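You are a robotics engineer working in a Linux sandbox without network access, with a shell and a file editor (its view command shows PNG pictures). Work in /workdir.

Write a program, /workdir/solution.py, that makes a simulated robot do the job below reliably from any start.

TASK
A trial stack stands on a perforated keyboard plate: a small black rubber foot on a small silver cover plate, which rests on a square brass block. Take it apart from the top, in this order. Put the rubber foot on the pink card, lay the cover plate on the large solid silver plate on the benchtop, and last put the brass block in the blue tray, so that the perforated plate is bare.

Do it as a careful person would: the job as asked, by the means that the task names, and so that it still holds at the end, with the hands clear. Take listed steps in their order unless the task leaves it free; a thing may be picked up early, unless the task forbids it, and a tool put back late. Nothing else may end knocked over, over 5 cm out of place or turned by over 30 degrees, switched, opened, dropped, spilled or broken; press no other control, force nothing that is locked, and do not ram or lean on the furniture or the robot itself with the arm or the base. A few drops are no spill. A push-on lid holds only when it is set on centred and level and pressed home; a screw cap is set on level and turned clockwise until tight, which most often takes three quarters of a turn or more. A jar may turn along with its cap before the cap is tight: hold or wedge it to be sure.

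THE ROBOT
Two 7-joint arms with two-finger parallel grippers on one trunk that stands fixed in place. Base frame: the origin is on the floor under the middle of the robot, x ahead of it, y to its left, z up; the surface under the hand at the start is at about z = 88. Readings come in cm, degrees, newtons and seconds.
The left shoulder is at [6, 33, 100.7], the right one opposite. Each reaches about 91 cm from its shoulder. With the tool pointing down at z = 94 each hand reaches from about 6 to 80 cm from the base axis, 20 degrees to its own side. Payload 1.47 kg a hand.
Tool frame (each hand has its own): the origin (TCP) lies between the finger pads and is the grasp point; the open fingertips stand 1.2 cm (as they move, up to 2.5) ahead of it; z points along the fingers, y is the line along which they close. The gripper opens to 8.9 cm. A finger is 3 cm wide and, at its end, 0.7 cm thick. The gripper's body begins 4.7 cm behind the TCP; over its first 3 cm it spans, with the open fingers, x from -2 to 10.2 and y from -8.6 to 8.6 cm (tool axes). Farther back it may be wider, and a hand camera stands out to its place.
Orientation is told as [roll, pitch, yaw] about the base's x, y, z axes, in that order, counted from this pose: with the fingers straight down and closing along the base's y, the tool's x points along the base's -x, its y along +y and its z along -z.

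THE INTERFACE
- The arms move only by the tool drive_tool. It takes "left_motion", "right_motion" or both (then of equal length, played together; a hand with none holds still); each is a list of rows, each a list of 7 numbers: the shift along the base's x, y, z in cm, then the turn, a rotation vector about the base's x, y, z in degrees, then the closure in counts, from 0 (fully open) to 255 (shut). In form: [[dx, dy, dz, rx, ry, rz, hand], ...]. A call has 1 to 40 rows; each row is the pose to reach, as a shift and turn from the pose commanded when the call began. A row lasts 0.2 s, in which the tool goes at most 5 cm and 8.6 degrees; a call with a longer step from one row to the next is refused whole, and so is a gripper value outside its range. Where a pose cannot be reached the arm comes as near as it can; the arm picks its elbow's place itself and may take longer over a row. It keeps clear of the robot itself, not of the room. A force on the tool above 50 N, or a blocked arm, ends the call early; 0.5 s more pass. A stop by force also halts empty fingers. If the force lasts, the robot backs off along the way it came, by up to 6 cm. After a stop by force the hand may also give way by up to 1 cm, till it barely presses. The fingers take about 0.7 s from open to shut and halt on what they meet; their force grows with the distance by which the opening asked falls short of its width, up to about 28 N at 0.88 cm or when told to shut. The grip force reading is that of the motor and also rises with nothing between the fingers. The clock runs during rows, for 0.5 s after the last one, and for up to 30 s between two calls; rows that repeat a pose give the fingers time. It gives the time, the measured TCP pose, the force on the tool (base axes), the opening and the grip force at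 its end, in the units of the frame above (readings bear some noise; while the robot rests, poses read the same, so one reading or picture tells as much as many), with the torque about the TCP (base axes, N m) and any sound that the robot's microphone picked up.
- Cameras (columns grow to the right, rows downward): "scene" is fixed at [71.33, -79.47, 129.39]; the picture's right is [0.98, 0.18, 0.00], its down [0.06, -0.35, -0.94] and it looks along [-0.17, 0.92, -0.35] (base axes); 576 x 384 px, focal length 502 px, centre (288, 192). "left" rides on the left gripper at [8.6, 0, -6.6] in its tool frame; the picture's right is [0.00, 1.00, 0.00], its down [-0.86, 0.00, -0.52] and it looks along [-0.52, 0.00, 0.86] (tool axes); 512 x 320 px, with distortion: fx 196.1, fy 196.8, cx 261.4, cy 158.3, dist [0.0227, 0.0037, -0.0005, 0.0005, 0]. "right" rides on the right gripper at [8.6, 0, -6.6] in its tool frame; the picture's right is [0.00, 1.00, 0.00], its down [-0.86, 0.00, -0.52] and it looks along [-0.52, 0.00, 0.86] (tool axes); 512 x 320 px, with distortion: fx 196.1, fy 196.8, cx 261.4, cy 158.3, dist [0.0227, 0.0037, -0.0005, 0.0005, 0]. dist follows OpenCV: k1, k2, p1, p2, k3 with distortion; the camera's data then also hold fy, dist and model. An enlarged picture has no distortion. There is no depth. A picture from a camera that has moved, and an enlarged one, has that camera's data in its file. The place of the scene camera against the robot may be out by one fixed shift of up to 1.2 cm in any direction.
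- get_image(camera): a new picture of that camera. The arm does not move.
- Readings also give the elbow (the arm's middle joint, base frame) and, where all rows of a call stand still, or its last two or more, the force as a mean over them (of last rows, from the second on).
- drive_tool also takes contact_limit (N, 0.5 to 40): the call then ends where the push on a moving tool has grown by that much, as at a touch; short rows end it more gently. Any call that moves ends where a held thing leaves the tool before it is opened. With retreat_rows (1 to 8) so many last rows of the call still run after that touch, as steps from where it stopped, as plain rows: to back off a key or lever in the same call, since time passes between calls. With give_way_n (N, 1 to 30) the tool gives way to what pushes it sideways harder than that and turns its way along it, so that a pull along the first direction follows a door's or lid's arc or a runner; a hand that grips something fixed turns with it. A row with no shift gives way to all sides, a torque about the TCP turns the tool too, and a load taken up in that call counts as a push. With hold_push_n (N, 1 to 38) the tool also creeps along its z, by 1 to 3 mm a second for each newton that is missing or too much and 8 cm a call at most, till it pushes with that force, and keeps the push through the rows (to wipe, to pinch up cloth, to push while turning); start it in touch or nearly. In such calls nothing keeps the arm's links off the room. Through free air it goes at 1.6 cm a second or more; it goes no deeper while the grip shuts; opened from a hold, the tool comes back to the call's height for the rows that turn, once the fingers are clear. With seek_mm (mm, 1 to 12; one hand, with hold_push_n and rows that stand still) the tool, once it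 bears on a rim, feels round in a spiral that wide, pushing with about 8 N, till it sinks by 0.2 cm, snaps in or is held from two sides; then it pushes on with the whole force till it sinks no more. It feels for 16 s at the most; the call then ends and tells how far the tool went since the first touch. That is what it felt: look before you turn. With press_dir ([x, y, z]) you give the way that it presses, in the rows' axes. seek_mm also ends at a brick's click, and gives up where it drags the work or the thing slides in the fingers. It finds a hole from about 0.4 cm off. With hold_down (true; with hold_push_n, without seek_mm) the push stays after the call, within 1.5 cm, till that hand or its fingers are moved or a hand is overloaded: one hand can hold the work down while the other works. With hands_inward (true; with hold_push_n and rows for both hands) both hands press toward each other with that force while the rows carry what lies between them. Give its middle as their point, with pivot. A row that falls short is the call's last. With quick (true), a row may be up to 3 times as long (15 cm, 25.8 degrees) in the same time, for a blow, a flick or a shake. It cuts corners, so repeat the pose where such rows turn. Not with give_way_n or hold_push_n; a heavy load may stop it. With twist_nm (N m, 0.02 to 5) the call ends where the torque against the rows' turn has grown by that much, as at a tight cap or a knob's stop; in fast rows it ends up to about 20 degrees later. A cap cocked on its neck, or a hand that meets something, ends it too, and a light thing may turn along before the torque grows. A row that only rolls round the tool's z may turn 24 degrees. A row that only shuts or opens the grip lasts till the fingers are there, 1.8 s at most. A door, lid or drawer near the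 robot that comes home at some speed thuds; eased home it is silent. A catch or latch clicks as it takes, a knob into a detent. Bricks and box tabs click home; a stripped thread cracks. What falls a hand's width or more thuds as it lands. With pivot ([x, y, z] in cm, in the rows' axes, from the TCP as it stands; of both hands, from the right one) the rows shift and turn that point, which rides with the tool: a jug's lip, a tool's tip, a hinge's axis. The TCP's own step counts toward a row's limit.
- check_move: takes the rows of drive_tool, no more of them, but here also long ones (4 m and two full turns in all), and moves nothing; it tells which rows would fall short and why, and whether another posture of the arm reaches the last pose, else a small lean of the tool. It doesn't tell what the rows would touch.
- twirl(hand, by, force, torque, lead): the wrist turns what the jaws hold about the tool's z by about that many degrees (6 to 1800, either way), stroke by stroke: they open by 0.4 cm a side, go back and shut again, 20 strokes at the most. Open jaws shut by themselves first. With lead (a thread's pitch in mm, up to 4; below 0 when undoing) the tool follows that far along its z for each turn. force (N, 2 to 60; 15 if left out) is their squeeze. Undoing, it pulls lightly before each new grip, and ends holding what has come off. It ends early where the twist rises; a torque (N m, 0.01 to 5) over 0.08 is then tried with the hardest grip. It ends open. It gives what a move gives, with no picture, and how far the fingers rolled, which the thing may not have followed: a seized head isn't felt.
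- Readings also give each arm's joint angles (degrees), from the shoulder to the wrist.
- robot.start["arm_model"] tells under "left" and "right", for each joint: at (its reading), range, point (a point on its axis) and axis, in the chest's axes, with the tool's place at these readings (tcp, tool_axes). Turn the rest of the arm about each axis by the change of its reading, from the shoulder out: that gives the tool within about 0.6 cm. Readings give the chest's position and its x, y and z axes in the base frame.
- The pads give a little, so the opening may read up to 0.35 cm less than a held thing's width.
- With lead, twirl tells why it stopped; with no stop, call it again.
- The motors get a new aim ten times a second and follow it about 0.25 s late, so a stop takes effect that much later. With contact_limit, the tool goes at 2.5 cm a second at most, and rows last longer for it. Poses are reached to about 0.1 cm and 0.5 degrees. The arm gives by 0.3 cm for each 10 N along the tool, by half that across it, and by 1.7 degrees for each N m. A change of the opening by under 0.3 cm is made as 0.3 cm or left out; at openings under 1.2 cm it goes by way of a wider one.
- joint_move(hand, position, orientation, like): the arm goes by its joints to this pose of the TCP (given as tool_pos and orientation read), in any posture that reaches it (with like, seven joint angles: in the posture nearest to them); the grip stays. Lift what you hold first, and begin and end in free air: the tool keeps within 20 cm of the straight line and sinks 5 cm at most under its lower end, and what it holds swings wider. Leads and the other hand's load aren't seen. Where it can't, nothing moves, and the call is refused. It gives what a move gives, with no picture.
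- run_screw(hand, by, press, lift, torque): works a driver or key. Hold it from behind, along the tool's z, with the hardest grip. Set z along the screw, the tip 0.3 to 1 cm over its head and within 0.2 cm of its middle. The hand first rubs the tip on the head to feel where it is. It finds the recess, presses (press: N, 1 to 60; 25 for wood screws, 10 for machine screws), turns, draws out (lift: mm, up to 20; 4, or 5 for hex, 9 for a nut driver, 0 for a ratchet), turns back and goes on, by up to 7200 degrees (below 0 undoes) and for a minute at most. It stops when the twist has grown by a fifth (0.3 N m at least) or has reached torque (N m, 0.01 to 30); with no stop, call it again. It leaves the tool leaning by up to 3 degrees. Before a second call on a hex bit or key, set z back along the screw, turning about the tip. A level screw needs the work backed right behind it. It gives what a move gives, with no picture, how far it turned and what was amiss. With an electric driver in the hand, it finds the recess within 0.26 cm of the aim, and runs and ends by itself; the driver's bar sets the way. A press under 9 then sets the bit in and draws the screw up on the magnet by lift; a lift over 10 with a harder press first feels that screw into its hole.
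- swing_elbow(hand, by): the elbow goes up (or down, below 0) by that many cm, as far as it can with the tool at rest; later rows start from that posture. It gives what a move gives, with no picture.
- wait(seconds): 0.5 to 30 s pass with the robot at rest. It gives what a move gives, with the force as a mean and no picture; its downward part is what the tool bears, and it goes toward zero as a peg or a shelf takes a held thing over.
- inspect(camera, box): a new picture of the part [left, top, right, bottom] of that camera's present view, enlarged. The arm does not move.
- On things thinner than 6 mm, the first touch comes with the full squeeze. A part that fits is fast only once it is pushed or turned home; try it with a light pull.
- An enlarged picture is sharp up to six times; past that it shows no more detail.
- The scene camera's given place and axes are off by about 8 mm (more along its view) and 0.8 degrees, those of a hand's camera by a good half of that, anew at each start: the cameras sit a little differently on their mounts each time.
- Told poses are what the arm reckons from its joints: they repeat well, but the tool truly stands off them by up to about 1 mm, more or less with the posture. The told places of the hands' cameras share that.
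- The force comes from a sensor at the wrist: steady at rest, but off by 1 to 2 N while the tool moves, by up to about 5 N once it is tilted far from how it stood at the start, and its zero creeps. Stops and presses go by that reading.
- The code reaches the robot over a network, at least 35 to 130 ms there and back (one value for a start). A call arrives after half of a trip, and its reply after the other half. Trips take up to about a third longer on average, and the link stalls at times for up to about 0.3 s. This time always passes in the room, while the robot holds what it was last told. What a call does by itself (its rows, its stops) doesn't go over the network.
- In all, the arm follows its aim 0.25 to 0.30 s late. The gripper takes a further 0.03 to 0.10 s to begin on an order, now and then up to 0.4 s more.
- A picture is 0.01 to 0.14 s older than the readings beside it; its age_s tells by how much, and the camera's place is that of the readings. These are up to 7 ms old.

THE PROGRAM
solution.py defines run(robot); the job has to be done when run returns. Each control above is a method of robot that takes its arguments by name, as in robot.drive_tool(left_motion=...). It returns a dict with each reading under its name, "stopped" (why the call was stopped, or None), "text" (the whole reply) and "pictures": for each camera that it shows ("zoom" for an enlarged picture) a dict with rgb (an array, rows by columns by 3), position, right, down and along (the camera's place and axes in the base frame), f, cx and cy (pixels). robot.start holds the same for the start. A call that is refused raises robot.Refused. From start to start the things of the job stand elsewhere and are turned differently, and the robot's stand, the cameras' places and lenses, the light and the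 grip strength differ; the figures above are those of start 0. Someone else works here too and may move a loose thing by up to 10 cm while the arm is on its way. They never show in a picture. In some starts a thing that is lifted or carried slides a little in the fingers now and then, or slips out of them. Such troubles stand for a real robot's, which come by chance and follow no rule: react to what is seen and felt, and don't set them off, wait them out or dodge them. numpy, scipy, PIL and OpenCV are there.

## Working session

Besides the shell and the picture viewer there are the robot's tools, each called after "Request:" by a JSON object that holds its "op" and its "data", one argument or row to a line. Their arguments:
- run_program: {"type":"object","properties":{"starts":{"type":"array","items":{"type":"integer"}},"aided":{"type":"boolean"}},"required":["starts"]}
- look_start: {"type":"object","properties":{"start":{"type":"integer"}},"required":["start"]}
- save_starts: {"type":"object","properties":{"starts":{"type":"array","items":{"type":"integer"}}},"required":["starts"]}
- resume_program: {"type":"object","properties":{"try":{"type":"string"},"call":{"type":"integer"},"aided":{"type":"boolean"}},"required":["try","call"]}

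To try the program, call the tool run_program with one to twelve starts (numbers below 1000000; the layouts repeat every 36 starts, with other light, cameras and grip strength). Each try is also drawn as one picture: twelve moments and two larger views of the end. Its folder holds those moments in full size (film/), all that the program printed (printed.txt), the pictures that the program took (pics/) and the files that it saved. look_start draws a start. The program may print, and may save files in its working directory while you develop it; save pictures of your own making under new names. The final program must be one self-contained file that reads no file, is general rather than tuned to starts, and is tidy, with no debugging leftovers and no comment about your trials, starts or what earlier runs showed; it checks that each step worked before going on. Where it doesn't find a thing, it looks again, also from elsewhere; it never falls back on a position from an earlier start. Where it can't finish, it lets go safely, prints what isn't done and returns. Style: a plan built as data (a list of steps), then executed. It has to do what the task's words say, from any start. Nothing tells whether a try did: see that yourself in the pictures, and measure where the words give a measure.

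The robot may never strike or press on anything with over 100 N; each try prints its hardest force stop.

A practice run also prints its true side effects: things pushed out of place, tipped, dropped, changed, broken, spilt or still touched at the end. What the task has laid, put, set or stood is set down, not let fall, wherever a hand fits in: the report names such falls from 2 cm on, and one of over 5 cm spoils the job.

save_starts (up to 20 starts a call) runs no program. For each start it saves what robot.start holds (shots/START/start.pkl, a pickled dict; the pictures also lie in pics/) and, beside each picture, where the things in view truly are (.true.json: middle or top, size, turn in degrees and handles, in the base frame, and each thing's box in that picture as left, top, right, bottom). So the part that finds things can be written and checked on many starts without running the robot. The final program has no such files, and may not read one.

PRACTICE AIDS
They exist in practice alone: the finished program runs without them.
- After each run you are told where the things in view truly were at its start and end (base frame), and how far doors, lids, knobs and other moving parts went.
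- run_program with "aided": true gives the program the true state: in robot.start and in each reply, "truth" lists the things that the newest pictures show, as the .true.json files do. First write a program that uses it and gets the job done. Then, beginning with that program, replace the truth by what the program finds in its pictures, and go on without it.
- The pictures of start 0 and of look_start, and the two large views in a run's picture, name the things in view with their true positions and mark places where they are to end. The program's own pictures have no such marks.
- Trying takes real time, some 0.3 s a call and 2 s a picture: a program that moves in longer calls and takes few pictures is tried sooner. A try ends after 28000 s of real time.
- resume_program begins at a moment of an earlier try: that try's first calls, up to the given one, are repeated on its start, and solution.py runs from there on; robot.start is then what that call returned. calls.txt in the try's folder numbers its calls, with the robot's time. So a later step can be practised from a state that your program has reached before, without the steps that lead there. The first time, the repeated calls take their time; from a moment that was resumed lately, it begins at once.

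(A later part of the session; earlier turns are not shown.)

Request:
{"op": "run_program", "data": {
  "starts": [9,16,17,18,19,20,21,22,23,24]
}}

```text
start 9: the program ran to its end; ended at 181 s after 103 calls; force stops 0; side effects: none; picture: runs/017_start9/film.png
truly, at the start (base frame, cm): rubber foot middle [61.5, 4.4, 90.4], turned -90.0 degrees; index card middle [43.5, 8.0, 88.0], turned -90.0 degrees; arrow key cover plate middle [61.5, 4.3, 89.9], turned -90.0 degrees; short base plate middle [70.7, -13.6, 88.1], turned -91.0 degrees; brass case foot middle [61.5, 4.2, 89.0], turned -90.0 degrees; finished parts tray top [39.2, -23.5, 88.3], turned -35.0 degrees; finished parts tray middle [39.2, -23.5, 89.0], turned -35.0 degrees; divider strip middle [65.0, 19.3, 88.1], turned -91.0 degrees; red test key middle [55.0, -38.6, 91.5], slid to -0.0 (shut 0.0, open 0.4); number-pad switch plate middle [70.0, 4.4, 88.1], turned -89.0 degrees; yellow test key middle [55.0, -41.0, 91.5], slid to -0.0 (shut 0.0, open 0.4); green test key middle [55.0, -43.4, 91.5], slid to -0.0 (shut 0.0, open 0.4); blue test key middle [55.0, -45.8, 91.5], slid to -0.0 (shut 0.0, open 0.4); five-light frame plate middle [66.4, 39.0, 88.2], turned -91.0 degrees; key tester middle [58.0, -43.0, 89.4], turned -90.0 degrees
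truly, at the end (base frame, cm): rubber foot middle [43.6, 7.6, 88.4], turned -87.0 degrees; index card middle [43.5, 8.0, 88.0], turned -90.0 degrees; arrow key cover plate middle [70.7, -13.7, 88.4], turned -91.0 degrees; short base plate middle [70.7, -13.6, 88.1], turned -91.0 degrees; brass case foot middle [39.1, -23.7, 89.1], turned -89.0 degrees; finished parts tray top [39.2, -23.5, 88.3], turned -35.0 degrees; blue test key middle [55.0, -45.8, 91.5], slid to -0.0 (shut 0.0, open 0.4); green test key middle [55.0, -43.4, 91.5], slid to -0.0 (shut 0.0, open 0.4); yellow test key middle [55.0, -41.0, 91.5], slid to -0.0 (shut 0.0, open 0.4); red test key middle [55.0, -38.6, 91.5], slid to -0.0 (shut 0.0, open 0.4); brown-stem key switch middle [54.7, -59.8, 89.2], turned -96.0 degrees; key tester switch middle [59.8, -47.4, 90.8], turned to 9.0 degrees (shut 9.0, open -9.0); key tester middle [58.0, -43.0, 89.4], turned -90.0 degrees; blue-stem key switch middle [54.6, -64.0, 89.2], turned -71.0 degrees; switch tray middle [56.5, -60.0, 88.9], turned -88.0 degrees; brown-stem key switch middle [58.4, -60.0, 89.2], turned -66.0 degrees
truly, parts that move: red test key slides from 0 (shut) to 4 (open) mm: -0 at the start, -0 to -0 on the way, -0 at the end; yellow test key slides from 0 (shut) to 4 (open) mm: -0 at the start, -0 to -0 on the way, -0 at the end; green test key slides from 0 (shut) to 4 (open) mm: -0 at the start, -0 to -0 on the way, -0 at the end; blue test key slides from 0 (shut) to 4 (open) mm: -0 at the start, -0 to -0 on the way, -0 at the end; key tester switch turns from 9 (shut) to -9 (open) degrees: 9 at the start, 9 to 9 on the way, 9 at the end
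Done: the stack is taken apart and each piece is in its place.
grasps 3 short 0 lost 0 slid 0 none 1

start 16: the program ran to its end; ended at 178 s after 103 calls; force stops 0; side effects: none; picture: runs/017_start16/film.png
truly, at the start (base frame, cm): rubber foot middle [66.5, 4.4, 90.4], turned -90.0 degrees; index card middle [48.5, 8.0, 88.0], turned -90.0 degrees; arrow key cover plate middle [66.5, 4.3, 89.9], turned -90.0 degrees; short base plate middle [75.7, -13.6, 88.1], turned -91.0 degrees; brass case foot middle [66.5, 4.2, 89.0], turned -90.0 degrees; finished parts tray top [46.7, -20.6, 88.3], turned 71.0 degrees; aluminium offcut middle [55.2, 61.5, 88.1], turned -26.0 degrees; finished parts tray middle [46.7, -20.6, 89.0], turned 71.0 degrees; aluminium offcut middle [54.8, 81.2, 88.1], turned -12.0 degrees; vice jaw middle [29.0, 95.0, 95.0], slid to 0.0 (shut 0.0, open 8.0); red test key middle [60.0, -38.6, 91.5], slid to -0.0 (shut 0.0, open 0.4); steel case foot middle [61.5, 85.5, 88.7], turned -84.0 degrees; five-light frame plate middle [71.4, 39.0, 88.2], turned -91.0 degrees
truly, at the end (base frame, cm): rubber foot middle [48.6, 7.9, 88.4], turned -86.0 degrees; index card middle [48.5, 8.0, 88.0], turned -90.0 degrees; arrow key cover plate middle [75.7, -13.8, 88.4], turned -151.0 degrees; short base plate middle [75.7, -13.6, 88.1], turned -91.0 degrees; brass case foot middle [46.7, -20.7, 89.1], turned -90.0 degrees; finished parts tray top [46.7, -20.6, 88.3], turned 71.0 degrees; red test key middle [60.0, -38.6, 91.5], slid to -0.0 (shut 0.0, open 0.4); key tester switch middle [64.8, -47.4, 90.8], turned to 9.0 degrees (shut 9.0, open -9.0); key tester middle [63.0, -43.0, 89.4], turned -90.0 degrees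; switch tray middle [61.5, -60.0, 88.9], turned -88.0 degrees; finished parts tray middle [46.7, -20.6, 89.0], turned 71.0 degrees; keycap display block middle [58.0, -76.0, 89.3], turned -90.0 degrees; five-light frame plate middle [71.4, 39.0, 88.2], turned -91.0 degrees
truly, parts that move: vice jaw slides from 0 (shut) to 80 (open) mm: 0 at the start, 0 to 0 on the way, 0 at the end; red test key slides from 0 (shut) to 4 (open) mm: -0 at the start, -0 to -0 on the way, -0 at the end; blue test key slides from 0 (shut) to 4 (open) mm: -0 at the start, -0 to -0 on the way, -0 at the end; key tester switch turns from 9 (shut) to -9 (open) degrees: 9 at the start, 9 to 9 on the way, 9 at the end; yellow test key slides from 0 (shut) to 4 (open) mm: -0 at the start, -0 to -0 on the way, -0 at the end; green test key slides from 0 (shut) to 4 (open) mm: -0 at the start, -0 to -0 on the way, -0 at the end
Done: the stack is taken apart and each piece is in its place.
grasps 3 short 0 lost 0 slid 0 none 0

start 17: the program ran to its end; ended at 183 s after 104 calls; force stops 0; side effects: none; picture: runs/017_start17/film.png
truly, at the start (base frame, cm): rubber foot middle [66.5, 4.4, 90.4], turned -90.0 degrees; index card middle [48.5, 8.0, 88.0], turned -90.0 degrees; arrow key cover plate middle [66.5, 4.3, 89.9], turned -90.0 degrees; short base plate middle [75.7, -13.5, 88.1], turned -91.0 degrees; brass case foot middle [66.5, 4.3, 89.0], turned -90.0 degrees; finished parts tray top [34.8, -24.3, 88.3], turned 15.0 degrees; finished parts tray middle [34.8, -24.3, 89.0], turned 15.0 degrees; red test key middle [60.0, -38.6, 91.5], slid to -0.0 (shut 0.0, open 0.4); yellow test key middle [60.0, -41.0, 91.5], slid to -0.0 (shut 0.0, open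 0.4); divider strip middle [70.0, 19.3, 88.1], turned -91.0 degrees; green test key middle [60.0, -43.4, 91.5], slid to -0.0 (shut 0.0, open 0.4); number-pad switch plate middle [75.0, 4.4, 88.1], turned -89.0 degrees; blue test key middle [60.0, -45.8, 91.5], slid to -0.0 (shut 0.0, open 0.4)
truly, at the end (base frame, cm): rubber foot middle [48.6, 7.6, 88.4], turned -84.0 degrees; index card middle [48.5, 8.0, 88.0], turned -90.0 degrees; arrow key cover plate middle [75.7, -13.6, 88.4], turned -152.0 degrees; short base plate middle [75.7, -13.5, 88.1], turned -91.0 degrees; brass case foot middle [34.6, -24.3, 89.1], turned -89.0 degrees; finished parts tray top [34.8, -24.3, 88.3], turned 15.0 degrees; blue test key middle [60.0, -45.8, 91.5], slid to -0.0 (shut 0.0, open 0.4); green test key middle [60.0, -43.4, 91.5], slid to -0.0 (shut 0.0, open 0.4); yellow test key middle [60.0, -41.0, 91.5], slid to -0.0 (shut 0.0, open 0.4); red test key middle [60.0, -38.6, 91.5], slid to -0.0 (shut 0.0, open 0.4); finished parts tray middle [34.8, -24.3, 89.0], turned 15.0 degrees; red-stem key switch middle [59.7, -56.5, 89.2], turned -66.0 degrees; brown-stem key switch middle [59.7, -59.7, 89.2], turned -96.0 degrees; blue-stem key switch middle [59.6, -64.0, 89.2], turned -71.0 degrees; key tester switch middle [64.8, -47.4, 90.8], turned to 9.0 degrees (shut 9.0, open -9.0); key tester middle [63.0, -43.0, 89.4], turned -90.0 degrees
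truly, parts that move: red test key slides from 0 (shut) to 4 (open) mm: -0 at the start, -0 to -0 on the way, -0 at the end; yellow test key slides from 0 (shut) to 4 (open) mm: -0 at the start, -0 to -0 on the way, -0 at the end; green test key slides from 0 (shut) to 4 (open) mm: -0 at the start, -0 to -0 on the way, -0 at the end; blue test key slides from 0 (shut) to 4 (open) mm: -0 at the start, -0 to -0 on the way, -0 at the end; key tester switch turns from 9 (shut) to -9 (open) degrees: 9 at the start, 9 to 9 on the way, 9 at the end
Done: the stack is taken apart and each piece is in its place.
grasps 3 short 0 lost 0 slid 0 none 0

start 18: the program ran to its end; ended at 198 s after 116 calls; force stops 0; side effects: none; picture: runs/017_start18/film.png
truly, at the start (base frame, cm): rubber foot middle [61.5, 4.4, 90.4], turned -90.0 degrees; index card middle [43.5, 8.0, 88.0], turned -90.0 degrees; arrow key cover plate middle [61.5, 4.3, 89.9], turned -90.0 degrees; short base plate middle [70.7, -13.6, 88.1], turned -91.0 degrees; brass case foot middle [61.5, 4.2, 89.0], turned -90.0 degrees; finished parts tray top [29.6, -20.9, 88.3], turned 4.0 degrees; aluminium offcut middle [50.2, 61.5, 88.1], turned -26.0 degrees; finished parts tray middle [29.6, -20.9, 89.0], turned 4.0 degrees; aluminium offcut middle [51.9, 78.8, 88.1], turned -64.0 degrees; aluminium offcut middle [49.8, 81.2, 88.1], turned -12.0 degrees; aluminium offcut middle [55.7, 80.3, 88.1], turned -36.0 degrees; aluminium offcut middle [59.5, 79.2, 88.1], turned -20.0 degrees; steel case foot middle [56.5, 85.5, 88.7], turned -84.0 degrees; steel case foot middle [64.0, 86.0, 88.7], turned -90.0 degrees; dowel pin middle [55.0, 93.0, 89.9], slid to 0.0 (shut 0.0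, open 0.8); black dowel block middle [55.0, 93.0, 88.7], turned -90.0 degrees
truly, at the end (base frame, cm): rubber foot middle [43.5, 7.9, 88.4], turned -91.0 degrees; index card middle [43.5, 8.0, 88.0], turned -90.0 degrees; arrow key cover plate middle [70.7, -13.6, 88.4], turned -91.0 degrees; short base plate middle [70.7, -13.6, 88.1], turned -91.0 degrees; brass case foot middle [29.3, -20.8, 89.1], turned -89.0 degrees; finished parts tray top [29.6, -20.9, 88.3], turned 4.0 degrees; blue test key middle [55.0, -45.8, 91.5], slid to -0.0 (shut 0.0, open 0.4); green test key middle [55.0, -43.4, 91.5], slid to -0.0 (shut 0.0, open 0.4); yellow test key middle [55.0, -41.0, 91.5], slid to -0.0 (shut 0.0, open 0.4); aluminium offcut middle [50.2, 61.5, 88.1], turned -26.0 degrees; red test key middle [55.0, -38.6, 91.5], slid to -0.0 (shut 0.0, open 0.4); key tester switch middle [59.8, -47.4, 90.8], turned to 9.0 degrees (shut 9.0, open -9.0); key tester middle [58.0, -43.0, 89.4], turned -90.0 degrees; switch tray middle [56.5, -60.0, 88.9], turned -88.0 degrees; finished parts tray middle [29.6, -20.9, 89.0], turned 4.0 degrees; keycap display block middle [53.0, -76.0, 89.3], turned -90.0 degrees
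truly, parts that move: dowel pin slides from 0 (shut) to 8 (open) mm: 0 at the start, 0 to 0 on the way, 0 at the end; yellow test key slides from 0 (shut) to 4 (open) mm: -0 at the start, -0 to -0 on the way, -0 at the end; green test key slides from 0 (shut) to 4 (open) mm: -0 at the start, -0 to -0 on the way, -0 at the end; blue test key slides from 0 (shut) to 4 (open) mm: -0 at the start, -0 to -0 on the way, -0 at the end; key tester switch turns from 9 (shut) to -9 (open) degrees: 9 at the start, 9 to 9 on the way, 9 at the end; red test key slides from 0 (shut) to 4 (open) mm: -0 at the start, -0 to -0 on the way, -0 at the end
Done: the stack is taken apart and each piece is in its place.
grasps 4 short 0 lost 1 slid 0 none 2

start 19: the program ran to its end; ended at 180 s after 101 calls; force stops 0; side effects: none; picture: runs/017_start19/film.png
truly, at the start (base frame, cm): rubber foot middle [61.5, 9.4, 90.4], turned -90.0 degrees; index card middle [43.5, 13.0, 88.0], turned -90.0 degrees; arrow key cover plate middle [61.5, 9.3, 89.9], turned -90.0 degrees; short base plate middle [70.7, -8.6, 88.1], turned -91.0 degrees; brass case foot middle [61.5, 9.2, 89.0], turned -90.0 degrees; finished parts tray top [38.6, -18.9, 88.3], turned 95.0 degrees; finished parts tray middle [38.6, -18.9, 89.0], turned 95.0 degrees; red test key middle [55.0, -33.6, 91.5], slid to -0.0 (shut 0.0, open 0.4); yellow test key middle [55.0, -36.0, 91.5], slid to -0.0 (shut 0.0, open 0.4); green test key middle [55.0, -38.4, 91.5], slid to -0.0 (shut 0.0, open 0.4); blue test key middle [55.0, -40.8, 91.5], slid to -0.0 (shut 0.0, open 0.4); number-pad switch plate middle [70.0, 9.4, 88.1], turned -89.0 degrees; key tester middle [58.0, -38.0, 89.4],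 turned -90.0 degrees; divider strip middle [65.0, 24.3, 88.1], turned -91.0 degrees
truly, at the end (base frame, cm): rubber foot middle [45.4, 12.6, 88.4], turned -98.0 degrees; index card middle [43.5, 13.0, 88.0], turned -90.0 degrees; arrow key cover plate middle [70.7, -9.0, 88.4], turned -91.0 degrees; short base plate middle [70.7, -8.6, 88.1], turned -91.0 degrees; brass case foot middle [38.5, -18.9, 89.1], turned -91.0 degrees; finished parts tray top [38.6, -18.9, 88.3], turned 95.0 degrees; blue test key middle [55.0, -40.8, 91.5], slid to -0.0 (shut 0.0, open 0.4); brown-stem key switch middle [54.7, -54.8, 89.2], turned -96.0 degrees; green test key middle [55.0, -38.4, 91.5], slid to -0.0 (shut 0.0, open 0.4); blue-stem key switch middle [54.6, -59.0, 89.2], turned -71.0 degrees; yellow test key middle [55.0, -36.0, 91.5], slid to -0.0 (shut 0.0, open 0.4); switch tray middle [56.5, -55.0, 88.9], turned -88.0 degrees; keycap middle [53.0, -67.8, 91.1], turned -90.0 degrees; red test key middle [55.0, -33.6, 91.5], slid to -0.0 (shut 0.0, open 0.4); brown-stem key switch middle [58.4, -55.0, 89.2], turned -66.0 degrees; key tester switch middle [59.8, -42.4, 90.8], turned to 9.0 degrees (shut 9.0, open -9.0)
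truly, parts that move: red test key slides from 0 (shut) to 4 (open) mm: -0 at the start, -0 to -0 on the way, -0 at the end; yellow test key slides from 0 (shut) to 4 (open) mm: -0 at the start, -0 to -0 on the way, -0 at the end; green test key slides from 0 (shut) to 4 (open) mm: -0 at the start, -0 to -0 on the way, -0 at the end; blue test key slides from 0 (shut) to 4 (open) mm: -0 at the start, -0 to -0 on the way, -0 at the end; key tester switch turns from 9 (shut) to -9 (open) degrees: 9 at the start, 9 to 9 on the way, 9 at the end
Done: the stack is taken apart and each piece is in its place.
grasps 3 short 0 lost 1 slid 0 none 1

start 20: the program ran to its end; ended at 185 s after 103 calls; force stops 0; side effects: none; picture: runs/017_start20/film.png
truly, at the start (base frame, cm): rubber foot middle [66.5, 19.4, 90.4], turned -90.0 degrees; index card middle [48.5, 23.0, 88.0], turned -90.0 degrees; arrow key cover plate middle [66.5, 19.3, 89.9], turned -90.0 degrees; short base plate middle [75.7, 1.4, 88.1], turned -91.0 degrees; brass case foot middle [66.5, 19.2, 89.0], turned -90.0 degrees; finished parts tray top [41.2, -9.6, 88.3], turned -132.0 degrees; finished parts tray middle [41.2, -9.6, 89.0], turned -132.0 degrees; red test key middle [60.0, -23.6, 91.5], slid to -0.0 (shut 0.0, open 0.4); yellow test key middle [60.0, -26.0, 91.5], slid to -0.0 (shut 0.0, open 0.4); green test key middle [60.0, -28.4, 91.5], slid to -0.0 (shut 0.0, open 0.4); blue test key middle [60.0, -30.8, 91.5], slid to -0.0 (shut 0.0, open 0.4); key tester middle [63.0, -28.0, 89.4], turned -90.0 degrees; key tester switch middle [64.8, -32.4, 90.8], turned to 9.0 degrees (shut 9.0, open -9.0)
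truly, at the end (base frame, cm): rubber foot middle [48.7, 23.0, 88.4], turned -86.0 degrees; index card middle [48.5, 23.0, 88.0], turned -90.0 degrees; arrow key cover plate middle [75.0, 1.4, 88.4], turned -32.0 degrees; short base plate middle [75.7, 1.4, 88.1], turned -91.0 degrees; brass case foot middle [40.9, -9.6, 89.1], turned -91.0 degrees; finished parts tray top [41.2, -9.6, 88.3], turned -132.0 degrees; keycap middle [58.0, -57.8, 91.1], turned -90.0 degrees; keycap middle [58.0, -61.0, 91.1], turned -90.0 degrees; blue-stem key switch middle [59.6, -49.0, 89.2], turned -71.0 degrees; keycap middle [58.0, -64.2, 91.1], turned -90.0 degrees; brown-stem key switch middle [59.7, -44.8, 89.2], turned -96.0 degrees; keycap display block middle [58.0, -61.0, 89.3], turned -90.0 degrees; red-stem key switch middle [59.7, -41.5, 89.2], turned -66.0 degrees; switch tray middle [61.5, -45.0, 88.9], turned -88.0 degrees; blue-stem key switch middle [63.5, -48.7, 89.2], turned -69.0 degrees; brown-stem key switch middle [63.4, -45.0, 89.2], turned -66.0 degrees
truly, parts that move: red test key slides from 0 (shut) to 4 (open) mm: -0 at the start, -0 to -0 on the way, -0 at the end; yellow test key slides from 0 (shut) to 4 (open) mm: -0 at the start, -0 to -0 on the way, -0 at the end; green test key slides from 0 (shut) to 4 (open) mm: -0 at the start, -0 to -0 on the way, -0 at the end; blue test key slides from 0 (shut) to 4 (open) mm: -0 at the start, -0 to -0 on the way, -0 at the end; key tester switch turns from 9 (shut) to -9 (open) degrees: 9 at the start, 9 to 9 on the way, 9 at the end
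Done: the stack is taken apart and each piece is in its place.
grasps 3 short 0 lost 0 slid 0 none 0

start 21: the program ran to its end; ended at 218 s after 128 calls; force stops 0; side effects: none; picture: runs/017_start21/film.png
truly, at the start (base frame, cm): rubber foot middle [66.5, 14.4, 90.4], turned -90.0 degrees; index card middle [48.5, 18.0, 88.0], turned -90.0 degrees; arrow key cover plate middle [66.5, 14.3, 89.9], turned -90.0 degrees; short base plate middle [75.7, -3.6, 88.1], turned -91.0 degrees; brass case foot middle [66.5, 14.2, 89.0], turned -90.0 degrees; finished parts tray top [40.8, -19.7, 88.3], turned -35.0 degrees; finished parts tray middle [40.8, -19.7, 89.0], turned -35.0 degrees; red test key middle [60.0, -28.6, 91.5], slid to -0.0 (shut 0.0, open 0.4); yellow test key middle [60.0, -31.0, 91.5], slid to -0.0 (shut 0.0, open 0.4); green test key middle [60.0, -33.4, 91.5], slid to -0.0 (shut 0.0, open 0.4); blue test key middle [60.0, -35.8, 91.5], slid to -0.0 (shut 0.0, open 0.4); key tester middle [63.0, -33.0, 89.4], turned -90.0 degrees; key tester switch middle [64.8, -37.4, 90.8], turned to 9.0 degrees (shut 9.0, open -9.0); number-pad switch plate middle [75.0, 14.4, 88.1], turned -89.0 degrees
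truly, at the end (base frame, cm): rubber foot middle [48.6, 17.8, 88.4], turned -87.0 degrees; index card middle [48.5, 18.0, 88.0], turned -90.0 degrees; arrow key cover plate middle [72.7, -2.2, 88.4], turned 0.0 degrees; short base plate middle [75.7, -3.6, 88.1], turned -91.0 degrees; brass case foot middle [40.6, -19.8, 89.1], turned -95.0 degrees; finished parts tray top [40.8, -19.7, 88.3], turned -35.0 degrees; blue test key middle [60.0, -35.8, 91.5], slid to -0.0 (shut 0.0, open 0.4); green test key middle [60.0, -33.4, 91.5], slid to -0.0 (shut 0.0, open 0.4); yellow test key middle [60.0, -31.0, 91.5], slid to -0.0 (shut 0.0, open 0.4); finished parts tray middle [40.8, -19.7, 89.0], turned -35.0 degrees; red test key middle [60.0, -28.6, 91.5], slid to -0.0 (shut 0.0, open 0.4); key tester switch middle [64.8, -37.4, 90.8], turned to 9.0 degrees (shut 9.0, open -9.0); key tester middle [63.0, -33.0, 89.4], turned -90.0 degrees; five-light frame plate middle [71.4, 49.0, 88.2], turned -91.0 degrees
truly, parts that move: red test key slides from 0 (shut) to 4 (open) mm: -0 at the start, -0 to -0 on the way, -0 at the end; yellow test key slides from 0 (shut) to 4 (open) mm: -0 at the start, -0 to -0 on the way, -0 at the end; green test key slides from 0 (shut) to 4 (open) mm: -0 at the start, -0 to -0 on the way, -0 at the end; blue test key slides from 0 (shut) to 4 (open) mm: -0 at the start, -0 to -0 on the way, -0 at the end; key tester switch turns from 9 (shut) to -9 (open) degrees: 9 at the start, 9 to 9 on the way, 9 at the end
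Done: the stack is taken apart and each piece is in its place.
grasps 5 short 0 lost 2 slid 0 none 0

start 22: the program ran to its end; ended at 184 s after 104 calls; force stops 0; side effects: none; picture: runs/017_start22/film.png
truly, at the start (base frame, cm): rubber foot middle [66.5, 9.4, 90.4], turned -90.0 degrees; index card middle [48.5, 13.0, 88.0], turned -90.0 degrees; arrow key cover plate middle [66.5, 9.3, 89.9], turned -90.0 degrees; short base plate middle [75.7, -8.5, 88.1], turned -91.0 degrees; brass case foot middle [66.5, 9.3, 89.0], turned -90.0 degrees; finished parts tray top [47.7, -8.3, 88.3], turned 81.0 degrees; finished parts tray middle [47.7, -8.3, 89.0], turned 81.0 degrees; red test key middle [60.0, -33.6, 91.5], slid to -0.0 (shut 0.0, open 0.4); yellow test key middle [60.0, -36.0, 91.5], slid to -0.0 (shut 0.0, open 0.4); green test key middle [60.0, -38.4, 91.5], slid to -0.0 (shut 0.0, open 0.4)
truly, at the end (base frame, cm): rubber foot middle [48.6, 13.0, 88.4], turned -90.0 degrees; index card middle [48.5, 13.0, 88.0], turned -90.0 degrees; arrow key cover plate middle [75.7, -8.6, 88.4], turned -150.0 degrees; short base plate middle [75.7, -8.5, 88.1], turned -91.0 degrees; brass case foot middle [47.6, -8.3, 89.1], turned -90.0 degrees; finished parts tray top [47.7, -8.3, 88.3], turned 81.0 degrees; blue test key middle [60.0, -40.8, 91.5], slid to -0.0 (shut 0.0, open 0.4); red-stem key switch middle [59.7, -51.5, 89.2], turned -66.0 degrees; brown-stem key switch middle [59.7, -54.7, 89.2], turned -96.0 degrees; green test key middle [60.0, -38.4, 91.5], slid to -0.0 (shut 0.0, open 0.4); blue-stem key switch middle [59.6, -59.0, 89.2], turned -71.0 degrees; yellow test key middle [60.0, -36.0, 91.5],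 slid to -0.0 (shut 0.0, open 0.4); keycap middle [58.0, -67.8, 91.1], turned -90.0 degrees; switch tray middle [61.5, -55.0, 88.9], turned -88.0 degrees; red test key middle [60.0, -33.6, 91.5], slid to -0.0 (shut 0.0, open 0.4); brown-stem key switch middle [63.4, -55.0, 89.2], turned -66.0 degrees
truly, parts that move: red test key slides from 0 (shut) to 4 (open) mm: -0 at the start, -0 to -0 on the way, -0 at the end; yellow test key slides from 0 (shut) to 4 (open) mm: -0 at the start, -0 to -0 on the way, -0 at the end; green test key slides from 0 (shut) to 4 (open) mm: -0 at the start, -0 to -0 on the way, -0 at the end; blue test key slides from 0 (shut) to 4 (open) mm: -0 at the start, -0 to -0 on the way, -0 at the end; key tester switch turns from 9 (shut) to -9 (open) degrees: 9 at the start, 9 to 9 on the way, 9 at the end
Done: the stack is taken apart and each piece is in its place.
grasps 3 short 0 lost 0 slid 0 none 1

start 23: the program ran to its end; ended at 185 s after 103 calls; force stops 0; side effects: none; picture: runs/017_start23/film.png
truly, at the start (base frame, cm): rubber foot middle [61.5, -0.6, 90.4], turned -90.0 degrees; index card middle [43.5, 3.0, 88.0], turned -90.0 degrees; arrow key cover plate middle [61.5, -0.7, 89.9], turned -90.0 degrees; short base plate middle [70.7, -18.6, 88.1], turned -91.0 degrees; brass case foot middle [61.5, -0.8, 89.0], turned -90.0 degrees; finished parts tray top [35.8, -12.4, 88.3], turned -6.0 degrees; finished parts tray middle [35.8, -12.4, 89.0], turned -6.0 degrees; divider strip middle [65.0, 14.3, 88.1], turned -91.0 degrees; red test key middle [55.0, -43.6, 91.5], slid to -0.0 (shut 0.0, open 0.4); yellow test key middle [55.0, -46.0, 91.5], slid to -0.0 (shut 0.0, open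 0.4); five-light frame plate middle [66.4, 34.0, 88.2], turned -91.0 degrees; number-pad switch plate middle [70.0, -0.6, 88.1], turned -89.0 degrees; green test key middle [55.0, -48.4, 91.5], slid to -0.0 (shut 0.0, open 0.4); blue test key middle [55.0, -50.8, 91.5], slid to -0.0 (shut 0.0, open 0.4)
truly, at the end (base frame, cm): rubber foot middle [43.7, 2.4, 88.4], turned -85.0 degrees; index card middle [43.5, 3.0, 88.0], turned -90.0 degrees; arrow key cover plate middle [70.8, -18.6, 88.4], turned -91.0 degrees; short base plate middle [70.7, -18.6, 88.1], turned -91.0 degrees; brass case foot middle [35.6, -12.4, 89.1], turned -90.0 degrees; finished parts tray top [35.8, -12.4, 88.3], turned -6.0 degrees; blue test key middle [55.0, -50.8, 91.5], slid to -0.0 (shut 0.0, open 0.4); green test key middle [55.0, -48.4, 91.5], slid to -0.0 (shut 0.0, open 0.4); yellow test key middle [55.0, -46.0, 91.5], slid to -0.0 (shut 0.0, open 0.4); red test key middle [55.0, -43.6, 91.5], slid to -0.0 (shut 0.0, open 0.4); red-stem key switch middle [54.7, -61.5, 89.2], turned -66.0 degrees; key tester middle [58.0, -48.0, 89.4], turned -90.0 degrees; key tester switch middle [59.8, -52.4, 90.8], turned to 9.0 degrees (shut 9.0, open -9.0); brown-stem key switch middle [54.7, -64.8, 89.2], turned -96.0 degrees; red-stem key switch middle [58.4, -61.2, 89.2], turned -91.0 degrees; switch tray middle [56.5, -65.0, 88.9], turned -88.0 degrees
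truly, parts that move: red test key slides from 0 (shut) to 4 (open) mm: -0 at the start, -0 to -0 on the way, -0 at the end; yellow test key slides from 0 (shut) to 4 (open) mm: -0 at the start, -0 to -0 on the way, -0 at the end; green test key slides from 0 (shut) to 4 (open) mm: -0 at the start, -0 to -0 on the way, -0 at the end; blue test key slides from 0 (shut) to 4 (open) mm: -0 at the start, -0 to -0 on the way, -0 at the end; key tester switch turns from 9 (shut) to -9 (open) degrees: 9 at the start, 9 to 9 on the way, 9 at the end
Done: the stack is taken apart and each piece is in its place.
grasps 3 short 0 lost 0 slid 0 none 1

start 24: the program ran to its end; ended at 205 s after 117 calls; force stops 0; side effects: spare foot tipped; picture: runs/017_start24/film.png
truly, at the start (base frame, cm): rubber foot middle [66.5, 9.4, 90.4], turned -90.0 degrees; index card middle [48.5, 13.0, 88.0], turned -90.0 degrees; arrow key cover plate middle [66.5, 9.3, 89.9], turned -90.0 degrees; short base plate middle [75.7, -8.6, 88.1], turned -91.0 degrees; brass case foot middle [66.5, 9.2, 89.0], turned -90.0 degrees; finished parts tray top [48.4, -15.3, 88.3], turned -35.0 degrees; finished parts tray middle [48.4, -15.3, 89.0], turned -35.0 degrees; red test key middle [60.0, -33.6, 91.5], slid to -0.0 (shut 0.0, open 0.4); yellow test key middle [60.0, -36.0, 91.5], slid to -0.0 (shut 0.0, open 0.4); green test key middle [60.0, -38.4, 91.5], slid to -0.0 (shut 0.0, open 0.4); blue test key middle [60.0, -40.8, 91.5], slid to -0.0 (shut 0.0, open 0.4); key tester middle [63.0, -38.0, 89.4], turned -90.0 degrees; key tester switch middle [64.8, -42.4, 90.8], turned to 9.0 degrees (shut 9.0, open -9.0)
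truly, at the end (base frame, cm): rubber foot middle [46.8, 17.9, 88.4], turned 108.0 degrees; index card middle [46.7, 17.9, 88.0], turned -87.0 degrees; arrow key cover plate middle [75.6, -8.5, 88.4], turned -152.0 degrees; short base plate middle [75.7, -8.6, 88.1], turned -91.0 degrees; brass case foot middle [48.5, -15.3, 89.1], turned -90.0 degrees; finished parts tray top [48.4, -15.3, 88.3], turned -35.0 degrees; blue test key middle [60.0, -40.8, 91.5], slid to -0.0 (shut 0.0, open 0.4); red-stem key switch middle [59.7, -51.5, 89.2], turned -66.0 degrees; green test key middle [60.0, -38.4, 91.5], slid to -0.0 (shut 0.0, open 0.4); yellow test key middle [60.0, -36.0, 91.5], slid to -0.0 (shut 0.0, open 0.4); switch tray middle [61.5, -55.0, 88.9], turned -88.0 degrees; red test key middle [60.0, -33.6, 91.5], slid to -0.0 (shut 0.0, open 0.4); red-stem key switch middle [63.5, -51.2, 89.2], turned -91.0 degrees; key tester switch middle [64.8, -42.4, 90.8], turned to 9.0 degrees (shut 9.0, open -9.0); key tester middle [63.0, -38.0, 89.4], turned -90.0 degrees; five-light frame plate middle [71.4, 44.0, 88.2], turned -91.0 degrees
truly, parts that move: red test key slides from 0 (shut) to 4 (open) mm: -0 at the start, -0 to -0 on the way, -0 at the end; yellow test key slides from 0 (shut) to 4 (open) mm: -0 at the start, -0 to -0 on the way, -0 at the end; green test key slides from 0 (shut) to 4 (open) mm: -0 at the start, -0 to -0 on the way, -0 at the end; blue test key slides from 0 (shut) to 4 (open) mm: -0 at the start, -0 to -0 on the way, -0 at the end; key tester switch turns from 9 (shut) to -9 (open) degrees: 9 at the start, 9 to 9 on the way, 9 at the end
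Done: the stack is taken apart and each piece is in its place.
grasps 4 short 0 lost 1 slid 0 none 1
```

```bash
cd /workdir && cut -c1-170 runs/017_start24/log.txt | sed -n 11,60p; for s in 18 19 21; do echo == $s; grep -B4 -A9 "left the" runs/017_start$s/log.txt | cut -c1-150 | grep -v "gap 8.8" | grep -E "left the|FIND|GRASP|gap [0-9.]* (19|2[0-9])"; done
```

```text
    r 43.4 7 [60.01, -8.01, 119.74] [ 0.2 31.   0.1] F [0.1, 0.1, -0.4] gap 8.89 0.1  
  FIND pink card 10 [48.5  13.01 88.04] yaw 0.1 tilt 0.0 [0.89, 0.58, 0.54] [0.99, 0.55, 0.5]
  FIND blue tray 10 [ 48.48 -15.26  90.04] yaw 145.0 tilt 0.0 [0.9, 0.61, 0.56] [0.85, 0.84, 0.89]
  FIND solid plate 10 [75.67 -8.49 88.34] yaw -0.2 tilt 0.0 [0.84, 0.6, 0.54] [0.97, 0.68, 0.63]
  FIND cover plate 2 [66.48  9.29 90.04] yaw 0.3 tilt 2.3 [0.56, 0.27, 0.26] [0.91, 0.3, 0.7]
    r 57.5 6 [61.84, 1.84, 99.17] [20.8 32.9  0.1] F [0.2, 0.1, -0.2] gap 8.89 0.1  
    r 59.1 3 [58.1, 11.73, 99.0] [21.1 33.   0. ] F [0.2, -0.2, -0.3] gap 8.89 0.1  
  FIND rubber foot 2 [66.54  9.42 90.38] yaw -0.0 tilt 0.0 [0.8, 0.42, 0.33] [0.98, 0.62, 0.54]
  FIND cover plate 2 [66.5   9.3  89.95] yaw 0.2 tilt 1.0 [0.58, 0.06, 0.06] [0.95, 0.59, 0.51]
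 PLACED? rubber foot False
 GRASP rubber foot ('left', 1.95, 3.0, array([ 0.01, -0.05,  1.79]), array([-75.,   6.,   0.])) 2.0
    r 64.8 16 [33.96, -50.08, 113.99] [-25.3   9.9   0.2] F [0.2, 0.0, 0.0] gap 8.89 0.1  
    l 69.4 19 [66.63, 9.32, 96.15] [-74.7   5.9   0.2] F [0.0, -0.4, 0.3] gap 2.97 0.0  
  FIND rubber foot 1 [66.42  9.45 90.38] yaw -0.0 tilt 0.0 [0.64, 0.44, 0.4] [0.91, 0.54, 0.54]
    l 70.6 1 [66.39, 9.48, 95.16] [-75.1   6.4  -0. ] F [-0.2, -0.3, 0.2] gap 2.97 0.0  
    l 74.1 14 [66.49, 9.34, 92.56] [-75.2   5.9   0.1] F [-0.4, -0.3, 0.8] gap 3.01 0.1 T stopped in row 15 (left hand): the force on the tool changed by as much as was a
    l 75.1 1 [66.49, 9.34, 92.56] [-75.2   5.9   0.2] F [-0.2, -0.4, 0.5] gap 2.97 0.2  
    l 76.3 1 [66.48, 9.33, 92.59] [-75.2   5.9   0.1] F [-0.2, -0.6, 1.0] gap 1.85 28.1  
    l 77.5 2 [66.46, 9.36, 93.84] [-75.2   5.9   0.1] F [0.1, -0.2, 0.0] gap 1.85 28.0  
    l 80.5 16 [52.98, 12.05, 91.97] [-75.1   5.9   0.2] F [-0.1, 0.0, 0.0] gap 0.0 22.2  stopped in row 13 (left hand): the held thing left the tool; the commanded pose i
    l 82.3 5 [52.98, 12.03, 95.93] [-75.2   5.9   0.2] F [0.0, -0.4, 0.1] gap 0.0 22.6  
    l 85.7 13 [44.87, 8.86, 98.03] [-14.4  33.   -0. ] F [-0.8, -0.3, 0.2] gap 8.89 0.1  
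    l 87.2 3 [47.38, 19.0, 98.08] [-14.4  33.   -0.1] F [-0.9, -0.5, -0.1] gap 8.89 0.1  
  FIND rubber foot 2 [54.55 16.05 88.91] yaw -0.0 tilt 0.0 [0.86, 0.22, 0.18] [1.0, 0.5, 0.56]
  FIND pink card 2 [46.67 17.88 88.04] yaw 3.4 tilt 0.0 [0.86, 0.56, 0.52] [1.0, 0.61, 0.58]
 PLACED? rubber foot False
 GRASP rubber foot ('left', 1.95, 3.0, array([ 0.  , -0.  ,  1.65]), array([-15.,  -0.,  -0.])) 0.1
    l 89.7 7 [54.59, 16.0, 94.52] [-14.9  -0.1  -0. ] F [0.1, -0.5, 0.3] gap 2.97 0.0  
  FIND rubber foot 1 [54.49 16.05 88.91] yaw -0.0 tilt 0.0 [0.85, 0.23, 0.21] [1.0, 0.14, 0.42]
    l 90.8 1 [54.51, 16.07, 93.5] [-14.8  -0.1   0. ] F [0.1, -0.4, 0.2] gap 2.97 0.1  
    l 94.4 14 [54.47, 16.04, 90.54] [-14.9  -0.1  -0. ] F [0.2, -0.5, 0.3] gap 2.97 0.1 T 
    l 95.4 1 [54.46, 16.05, 90.54] [-15.4   0.5  -0. ] F [0.2, -0.2, 0.5] gap 2.97 0.0  
    l 96.6 1 [54.46, 16.04, 90.54] [-15.4   0.5  -0. ] F [0.4, -0.5, 0.4] gap 1.85 28.7  
    l 97.8 2 [54.46, 16.05, 91.52] [-15.4   0.5  -0. ] F [0.1, -0.3, 0.2] gap 1.85 28.2  
    l 100.0 7 [46.63, 17.93, 91.46] [-15.4  -0.    0. ] F [0.4, -0.4, 0.0] gap 1.85 28.0  
  FIND pink card 1 [46.61 17.87 88.04] yaw 3.3 tilt 0.0 [0.59, 0.37, 0.37] [1.0, 0.71, 0.6]
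    l 102.1 8 [46.7, 17.93, 90.54] [-15.4  -0.    0. ] F [0.0, -0.7, 0.7] gap 1.85 28.1 T stopped in row 7 (left hand): the force on the tool changed by as much as was as
    l 103.3 1 [46.7, 17.93, 90.54] [-15.4  -0.    0. ] F [0.1, -0.2, 0.2] gap 3.15 0.1  
    l 105.1 5 [46.62, 17.92, 94.58] [-15.4   0.1   0. ] F [0.2, -0.3, 0.1] gap 3.15 0.0  
    l 107.2 7 [38.68, 14.3, 98.02] [-12.   33.3   0. ] F [-0.7, -0.3, 0.3] gap 8.89 0.0  
    l 108.7 3 [40.96, 24.51, 97.97] [-12.1  32.7  -0.1] F [-0.7, -0.5, 0.4] gap 8.89 0.0  
  FIND rubber foot 2 [46.8  17.9  88.94] yaw 0.0 tilt 0.0 [0.92, 0.31, 0.24] [1.0, 0.47, 0.4]
  FIND pink card 2 [46.68 17.89 88.04] yaw 3.3 tilt 0.0 [0.85, 0.53, 0.53] [1.0, 0.6, 0.62]
 PLACED? rubber foot True
    l 110.8 5 [60.46, 16.89, 102.28] [-13.   33.1   0.2] F [-0.3, -1.0, 0.5] gap 8.89 0.1  
    l 113.0 3 [57.71, 5.13, 102.17] [-12.9  33.    0. ] F [-0.6, -0.2, 0.2] gap 8.89 0.0  
  FIND cover plate 2 [66.98  9.36 89.96] yaw -1.0 tilt 0.6 [0.62, 0.14, 0.11] [0.98, 0.4, 0.47]
 PLACED? cover plate False
 GRASP cover plate ('right', 7.36, 8.88, array([-0.  , -1.15,  1.06]), array([89.2, 21.4, -0.5])) 0.3
    l 118.3 12 [34.08, 49.91, 114.02] [25.1  9.9 -0.1] F [0.0, -0.3, 0.1] gap 8.89 0.0  
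== 18
    r 147.7 1 [61.4, 4.09, 90.69] [-0.6 -0.  -0.3] F [-0.2, 0.1, -0.2] gap 4.0 27.7  
    r 149.5 5 [61.37, 4.04, 93.99] [-0.6 -0.  -0.3] F [0.5, 0.0, -2.3] gap 4.0 28.0  
    r 153.8 30 [43.91, -9.54, 93.94] [-0.4  0.2 -0.1] F [0.0, -0.2, -0.4] gap 0.0 21.9  stopped in row 19 (right hand): the held thing left the tool; 
    r 155.6 5 [43.88, -9.51, 97.94] [-0.4  0.2 -0.2] F [0.1, -0.1, -0.4] gap 0.0 20.9  
  FIND brass block 2 [45.83 -8.18 89.81] yaw 0.4 tilt 0.0 [0.89, 0.37, 0.33] [0.99, 0.7, 0.33]
 GRASP brass block ('right', 4.0, 5.8, array([0.  , 0.  , 0.89]), array([ 0.4, -0. ,  0. ])) 0.1
  FIND brass block 1 None [0.31, 0.22, 0.19] [0.84, 0.34, 0.0]
== 19
    l 77.4 1 [61.54, 9.44, 92.57] [-74.8   5.9   0. ] F [0.4, -0.3, 1.4] gap 1.8 28.4  
    l 78.6 2 [61.51, 9.45, 93.82] [-74.9   5.8  -0.1] F [0.2, -0.3, -0.1] gap 1.8 27.8  
    l 82.3 16 [43.73, 13.06, 91.78] [-74.9   6.4   0.4] F [0.4, -0.2, 0.2] gap 0.0 23.0  stopped in row 17 (left hand): the held thing left the tool; 
    l 84.1 5 [43.78, 13.08, 95.82] [-74.9   6.3   0.2] F [0.2, -0.4, 0.0] gap 0.0 22.5  
  FIND rubber foot 2 [45.45 12.7  88.72] yaw -0.0 tilt 0.0 [0.9, 0.22, 0.19] [1.0, 0.5, 0.27]
  FIND pink card 2 [43.58 13.04 88.02] yaw 0.0 tilt 0.0 [0.88, 0.56, 0.53] [1.0, 0.57, 0.57]
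  FIND cover plate 2 [61.83  9.36 90.01] yaw -0.1 tilt 0.4 [0.68, 0.15, 0.14] [0.98, 0.45, 0.38]
== 21
    l 107.8 1 [66.92, 14.13, 91.05] [-90.6  18.1   0. ] F [-0.1, -0.6, -0.2] gap 7.36 21.5  
    l 109.3 3 [66.89, 14.08, 92.99] [-90.6  18.1   0. ] F [0.0, -0.6, -0.5] gap 7.36 22.0  
    l 111.7 5 [69.06, 8.88, 92.99] [-69.  18.  -0.] F [0.0, -0.6, -0.1] gap 4.71 3.3  stopped in row 6 (left hand): the held thing left the tool; the 
  FIND cover plate 2 [68.89  9.14 89.49] yaw 20.5 tilt 7.0 [0.52, 0.16, 0.15] [0.94, 0.55, 0.53]
 GRASP cover plate ('left', 7.36, 8.88, array([ 0.  , -0.42,  1.02]), array([-69.5,  11. ,   0.2])) 0.3
  FIND cover plate 1 [68.91  9.16 89.49] yaw 20.3 tilt 7.4 [0.4, 0.16, 0.14] [0.96, 0.65, 0.61]
    l 161.6 1 [66.76, 14.4, 91.1] [-1.  -0.1 -0.1] F [-0.7, -0.6, 0.1] gap 4.0 22.0  
    l 163.3 5 [66.72, 14.41, 93.88] [-1.  -0.1 -0.1] F [-0.4, -0.1, -2.2] gap 4.0 22.5  
    l 166.7 30 [56.07, 0.3, 94.06] [-1.  -0.  -0.1] F [-0.2, -0.3, -0.4] gap 0.0 13.2  stopped in row 15 (left hand): the held thing left the tool; th
  FIND brass block 2 [57.63  2.86 89.79] yaw 84.8 tilt 0.0 [0.87, 0.37, 0.35] [0.99, 0.24, 0.32]
 GRASP brass block ('right', 4.0, 5.8, array([-0.  , -0.  ,  0.89]), array([-5.2, -0. ,  0. ])) 0.1
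  FIND brass block 1 [57.79  2.58 89.79] yaw 85.2 tilt 0.0 [0.4, 0.27, 0.22] [0.91, 0.23, 0.0]
```

```bash
cd /workdir && cat dev/x_roll.py; cat runs/015_start0/printed.txt | tail -30
```

```text
import pickle
def run(robot):
    np.set_printoptions(suppress=True, precision=2)
    arms = [Arm(robot, h) for h in HANDS]
    for a in arms: a.unfold()
    out, shots = [], []
    def truth(name):
        for cam in ('scene', 'left', 'right'):
            T = [t for t in robot.get_image(camera=cam)['truth'] if t['name'] == name and 'centre' in t]
            if T: return T[0]
    a = arms[0]
    c = np.array(truth('rubber foot')['centre']); card = np.array(truth('index card')['centre'])
    ax = tool_axes(-90, 12); tool = Pose(np.r_[c[:2], 89.85] - .5 * tool_axes(-90, 0)[:, 0] - ax @ [-1.5, 0, 2.55], ax)
    a.opening = 3; a.move(tool.raised(5)); a.move(tool.raised(1.5)); a.lower(tool); a.set_opening(0); a.rise(1.5)
    a.move(Pose(a.pose.place + (card - c) * [1, 1, 0], ax), 2); a.lower(a.pose.raised(-4)); a.set_opening(3.2); a.rise(4)
    def snap(tag):
        t = truth('rubber foot'); c = np.array(t['centre']); a.opening = FULL_OPENING
        out.append(f"{tag} {t['centre']} tilt {t['tilt']} yaw {t['yaw']}")
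        for p in a.stereo_poses(c, 19.5):
            a.move(p); shots.append((tag, 'stereo', t, a.picture(), None))
        for h in (-50, 0, 40):
            a.move(a.viewpoint(c, 15, h, -10, above=-9)); pic = a.picture()
            u = View(pic, np.zeros(6), 0, []).pixels(c)
            z = robot.inspect(camera=a.hand, box=[int(u[0]) - 42, int(u[1]) - 27, int(u[0]) + 43, int(u[1]) + 26])['pictures']['zoom']
            shots.append((tag, 'oblique', t, pic, z))
        a.rise(4)
        return t
    def stroke(point, heading, l0, l1, spot=(-1.0, 0, 2.0)):
        def tool(lean):
            axes = tool_axes(heading, lean); pose = Pose(point - axes @ spot, axes)
            low = min(pose.to_world(np.array([x, 0, 2.55]))[2] for x in (-1.5, 1.5))
            return pose.raised(max(0, 87.9 - low))
        out.append(f'reach {a.reaches(tool(l0))} {a.reaches(tool(l1))}')
        a.opening = 3.0
        a.move(tool(l0).raised(5)); a.move(tool(l0).raised(1.5)); a.lower(tool(l0)); a.set_opening(0)
        out.append(f'  gap {a.gap} z {a.pose.place[2] - tool(l0).place[2]:.2f} {tool_angles(a.pose.axes)} elbow {a.reading["left_elbow"]} F {a.reading["left_force"]}')
        a.rise(1.5); a.move(tool(l1).raised(1.5)); a.lower(tool(l1))
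        out.append(f'  gap {a.gap} z {a.pose.place[2] - tool(l1).place[2]:.2f} {tool_angles(a.pose.axes)} held tilt {truth("rubber foot")["tilt"]}')
        a.set_opening(3.2); a.rise(4)
    rng = np.random.default_rng(int(robot.start['pictures']['scene']['rgb'].sum()))
    def roll(point, heading, l0, l1, shut, fwd, down, spot):
        point = point + np.r_[rng.normal(0, .12, 2), 0]
        def tool(lean):
            axes = tool_axes(heading, lean); pose = Pose(point - axes @ spot, axes)
            low = min(pose.to_world(np.array([x, 0, 2.55]))[2] for x in (-1.5, 1.5))
            return pose.raised(max(0, 87.9 - low))
        f = tool_axes(heading, 0)[:, 0]
        a.opening = 3.0
        a.move(tool(l0).raised(5)); a.move(tool(l0).raised(1.5)); a.lower(tool(l0)); a.set_opening(shut)
        g0, f1 = a.gap, a.reading['left_gripper_force']
        a.rise(1.5); a.move(tool(l1).raised(1.5)); t0 = truth("rubber foot")["tilt"]
        a.lower(tool(l1).raised(-.3)); p = a.pose; t1 = truth("rubber foot")["tilt"]
        if down: a.move(Pose(p.place + fwd * f - down * UP, p.axes), 0.15)
        t2 = truth("rubber foot")["tilt"]; F2 = a.reading['left_force']
        a.set_opening(3.2); a.rise(4); t = truth("rubber foot")
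        out.append(f"{l0} {l1} shut {shut} fwd {fwd} down {down} {spot}: gap {g0} grip {f1} pinch z {p.to_world(np.array(spot))[2]:.2f} tilt {t0} {t1} {t2} -> {t['tilt']} F {F2} card {truth('index card')['centre'][:2]}")
        return t
    try:
        t = truth('rubber foot'); f = tool_axes(-50, 0)[:, 0]; n = 0
        for v in VARIANTS:
            c = np.array(t['centre'])
            if np.linalg.norm(c - card) > 2.2:
                ax = tool_axes(0, 0); tool = Pose(np.r_[c[:2], 90.5], ax)
                a.opening = 3; a.move(tool.raised(4)); a.move(tool.raised(1.5)); a.lower(tool); a.set_opening(0); a.rise(1)
                a.move(Pose(a.pose.place + (card - c) * [1, 1, 0] - 1.5 * f, ax), 2); a.lower(a.pose.raised(-1.2)); a.set_opening(3.2); a.rise(4); t = truth('rubber foot')
            if t['tilt'] < 60:
                stroke(np.r_[t['centre'][:2], 88.25], -50, 60, -20, (-1.25, 0, 2.3)); t = truth('rubber foot'); del out[-3:]
            if t['tilt'] > 150: t = roll(np.r_[t['centre'][:2], 88.7], -50, *v)
            if 60 < t['tilt'] < 150:
                if n < 2: snap('side'); n += 1
                t = roll(np.r_[t['centre'][:2], 88.95] + .3 * f, -50, v[0], v[1], v[2], 0, 0, v[5])
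    finally:
        open('log.txt', 'w').write('\n'.join(out) + '\n'); pickle.dump(shots, open('shots.pkl', 'wb'))
A, B = (-1.0, 0, 2.05), (-0.85, 0, 2.15)
VARIANTS = [(60, -10, 1.6, .3, .25, A), (60, -15, 0, 0, 0, B), (60, -12, 1.5, .2, .2, B), (60, -12, 0, 0, 0, A), (60, -10, 1.6, 0, .25, B), (60, -15, 1.5, 0, .15, B)]
```

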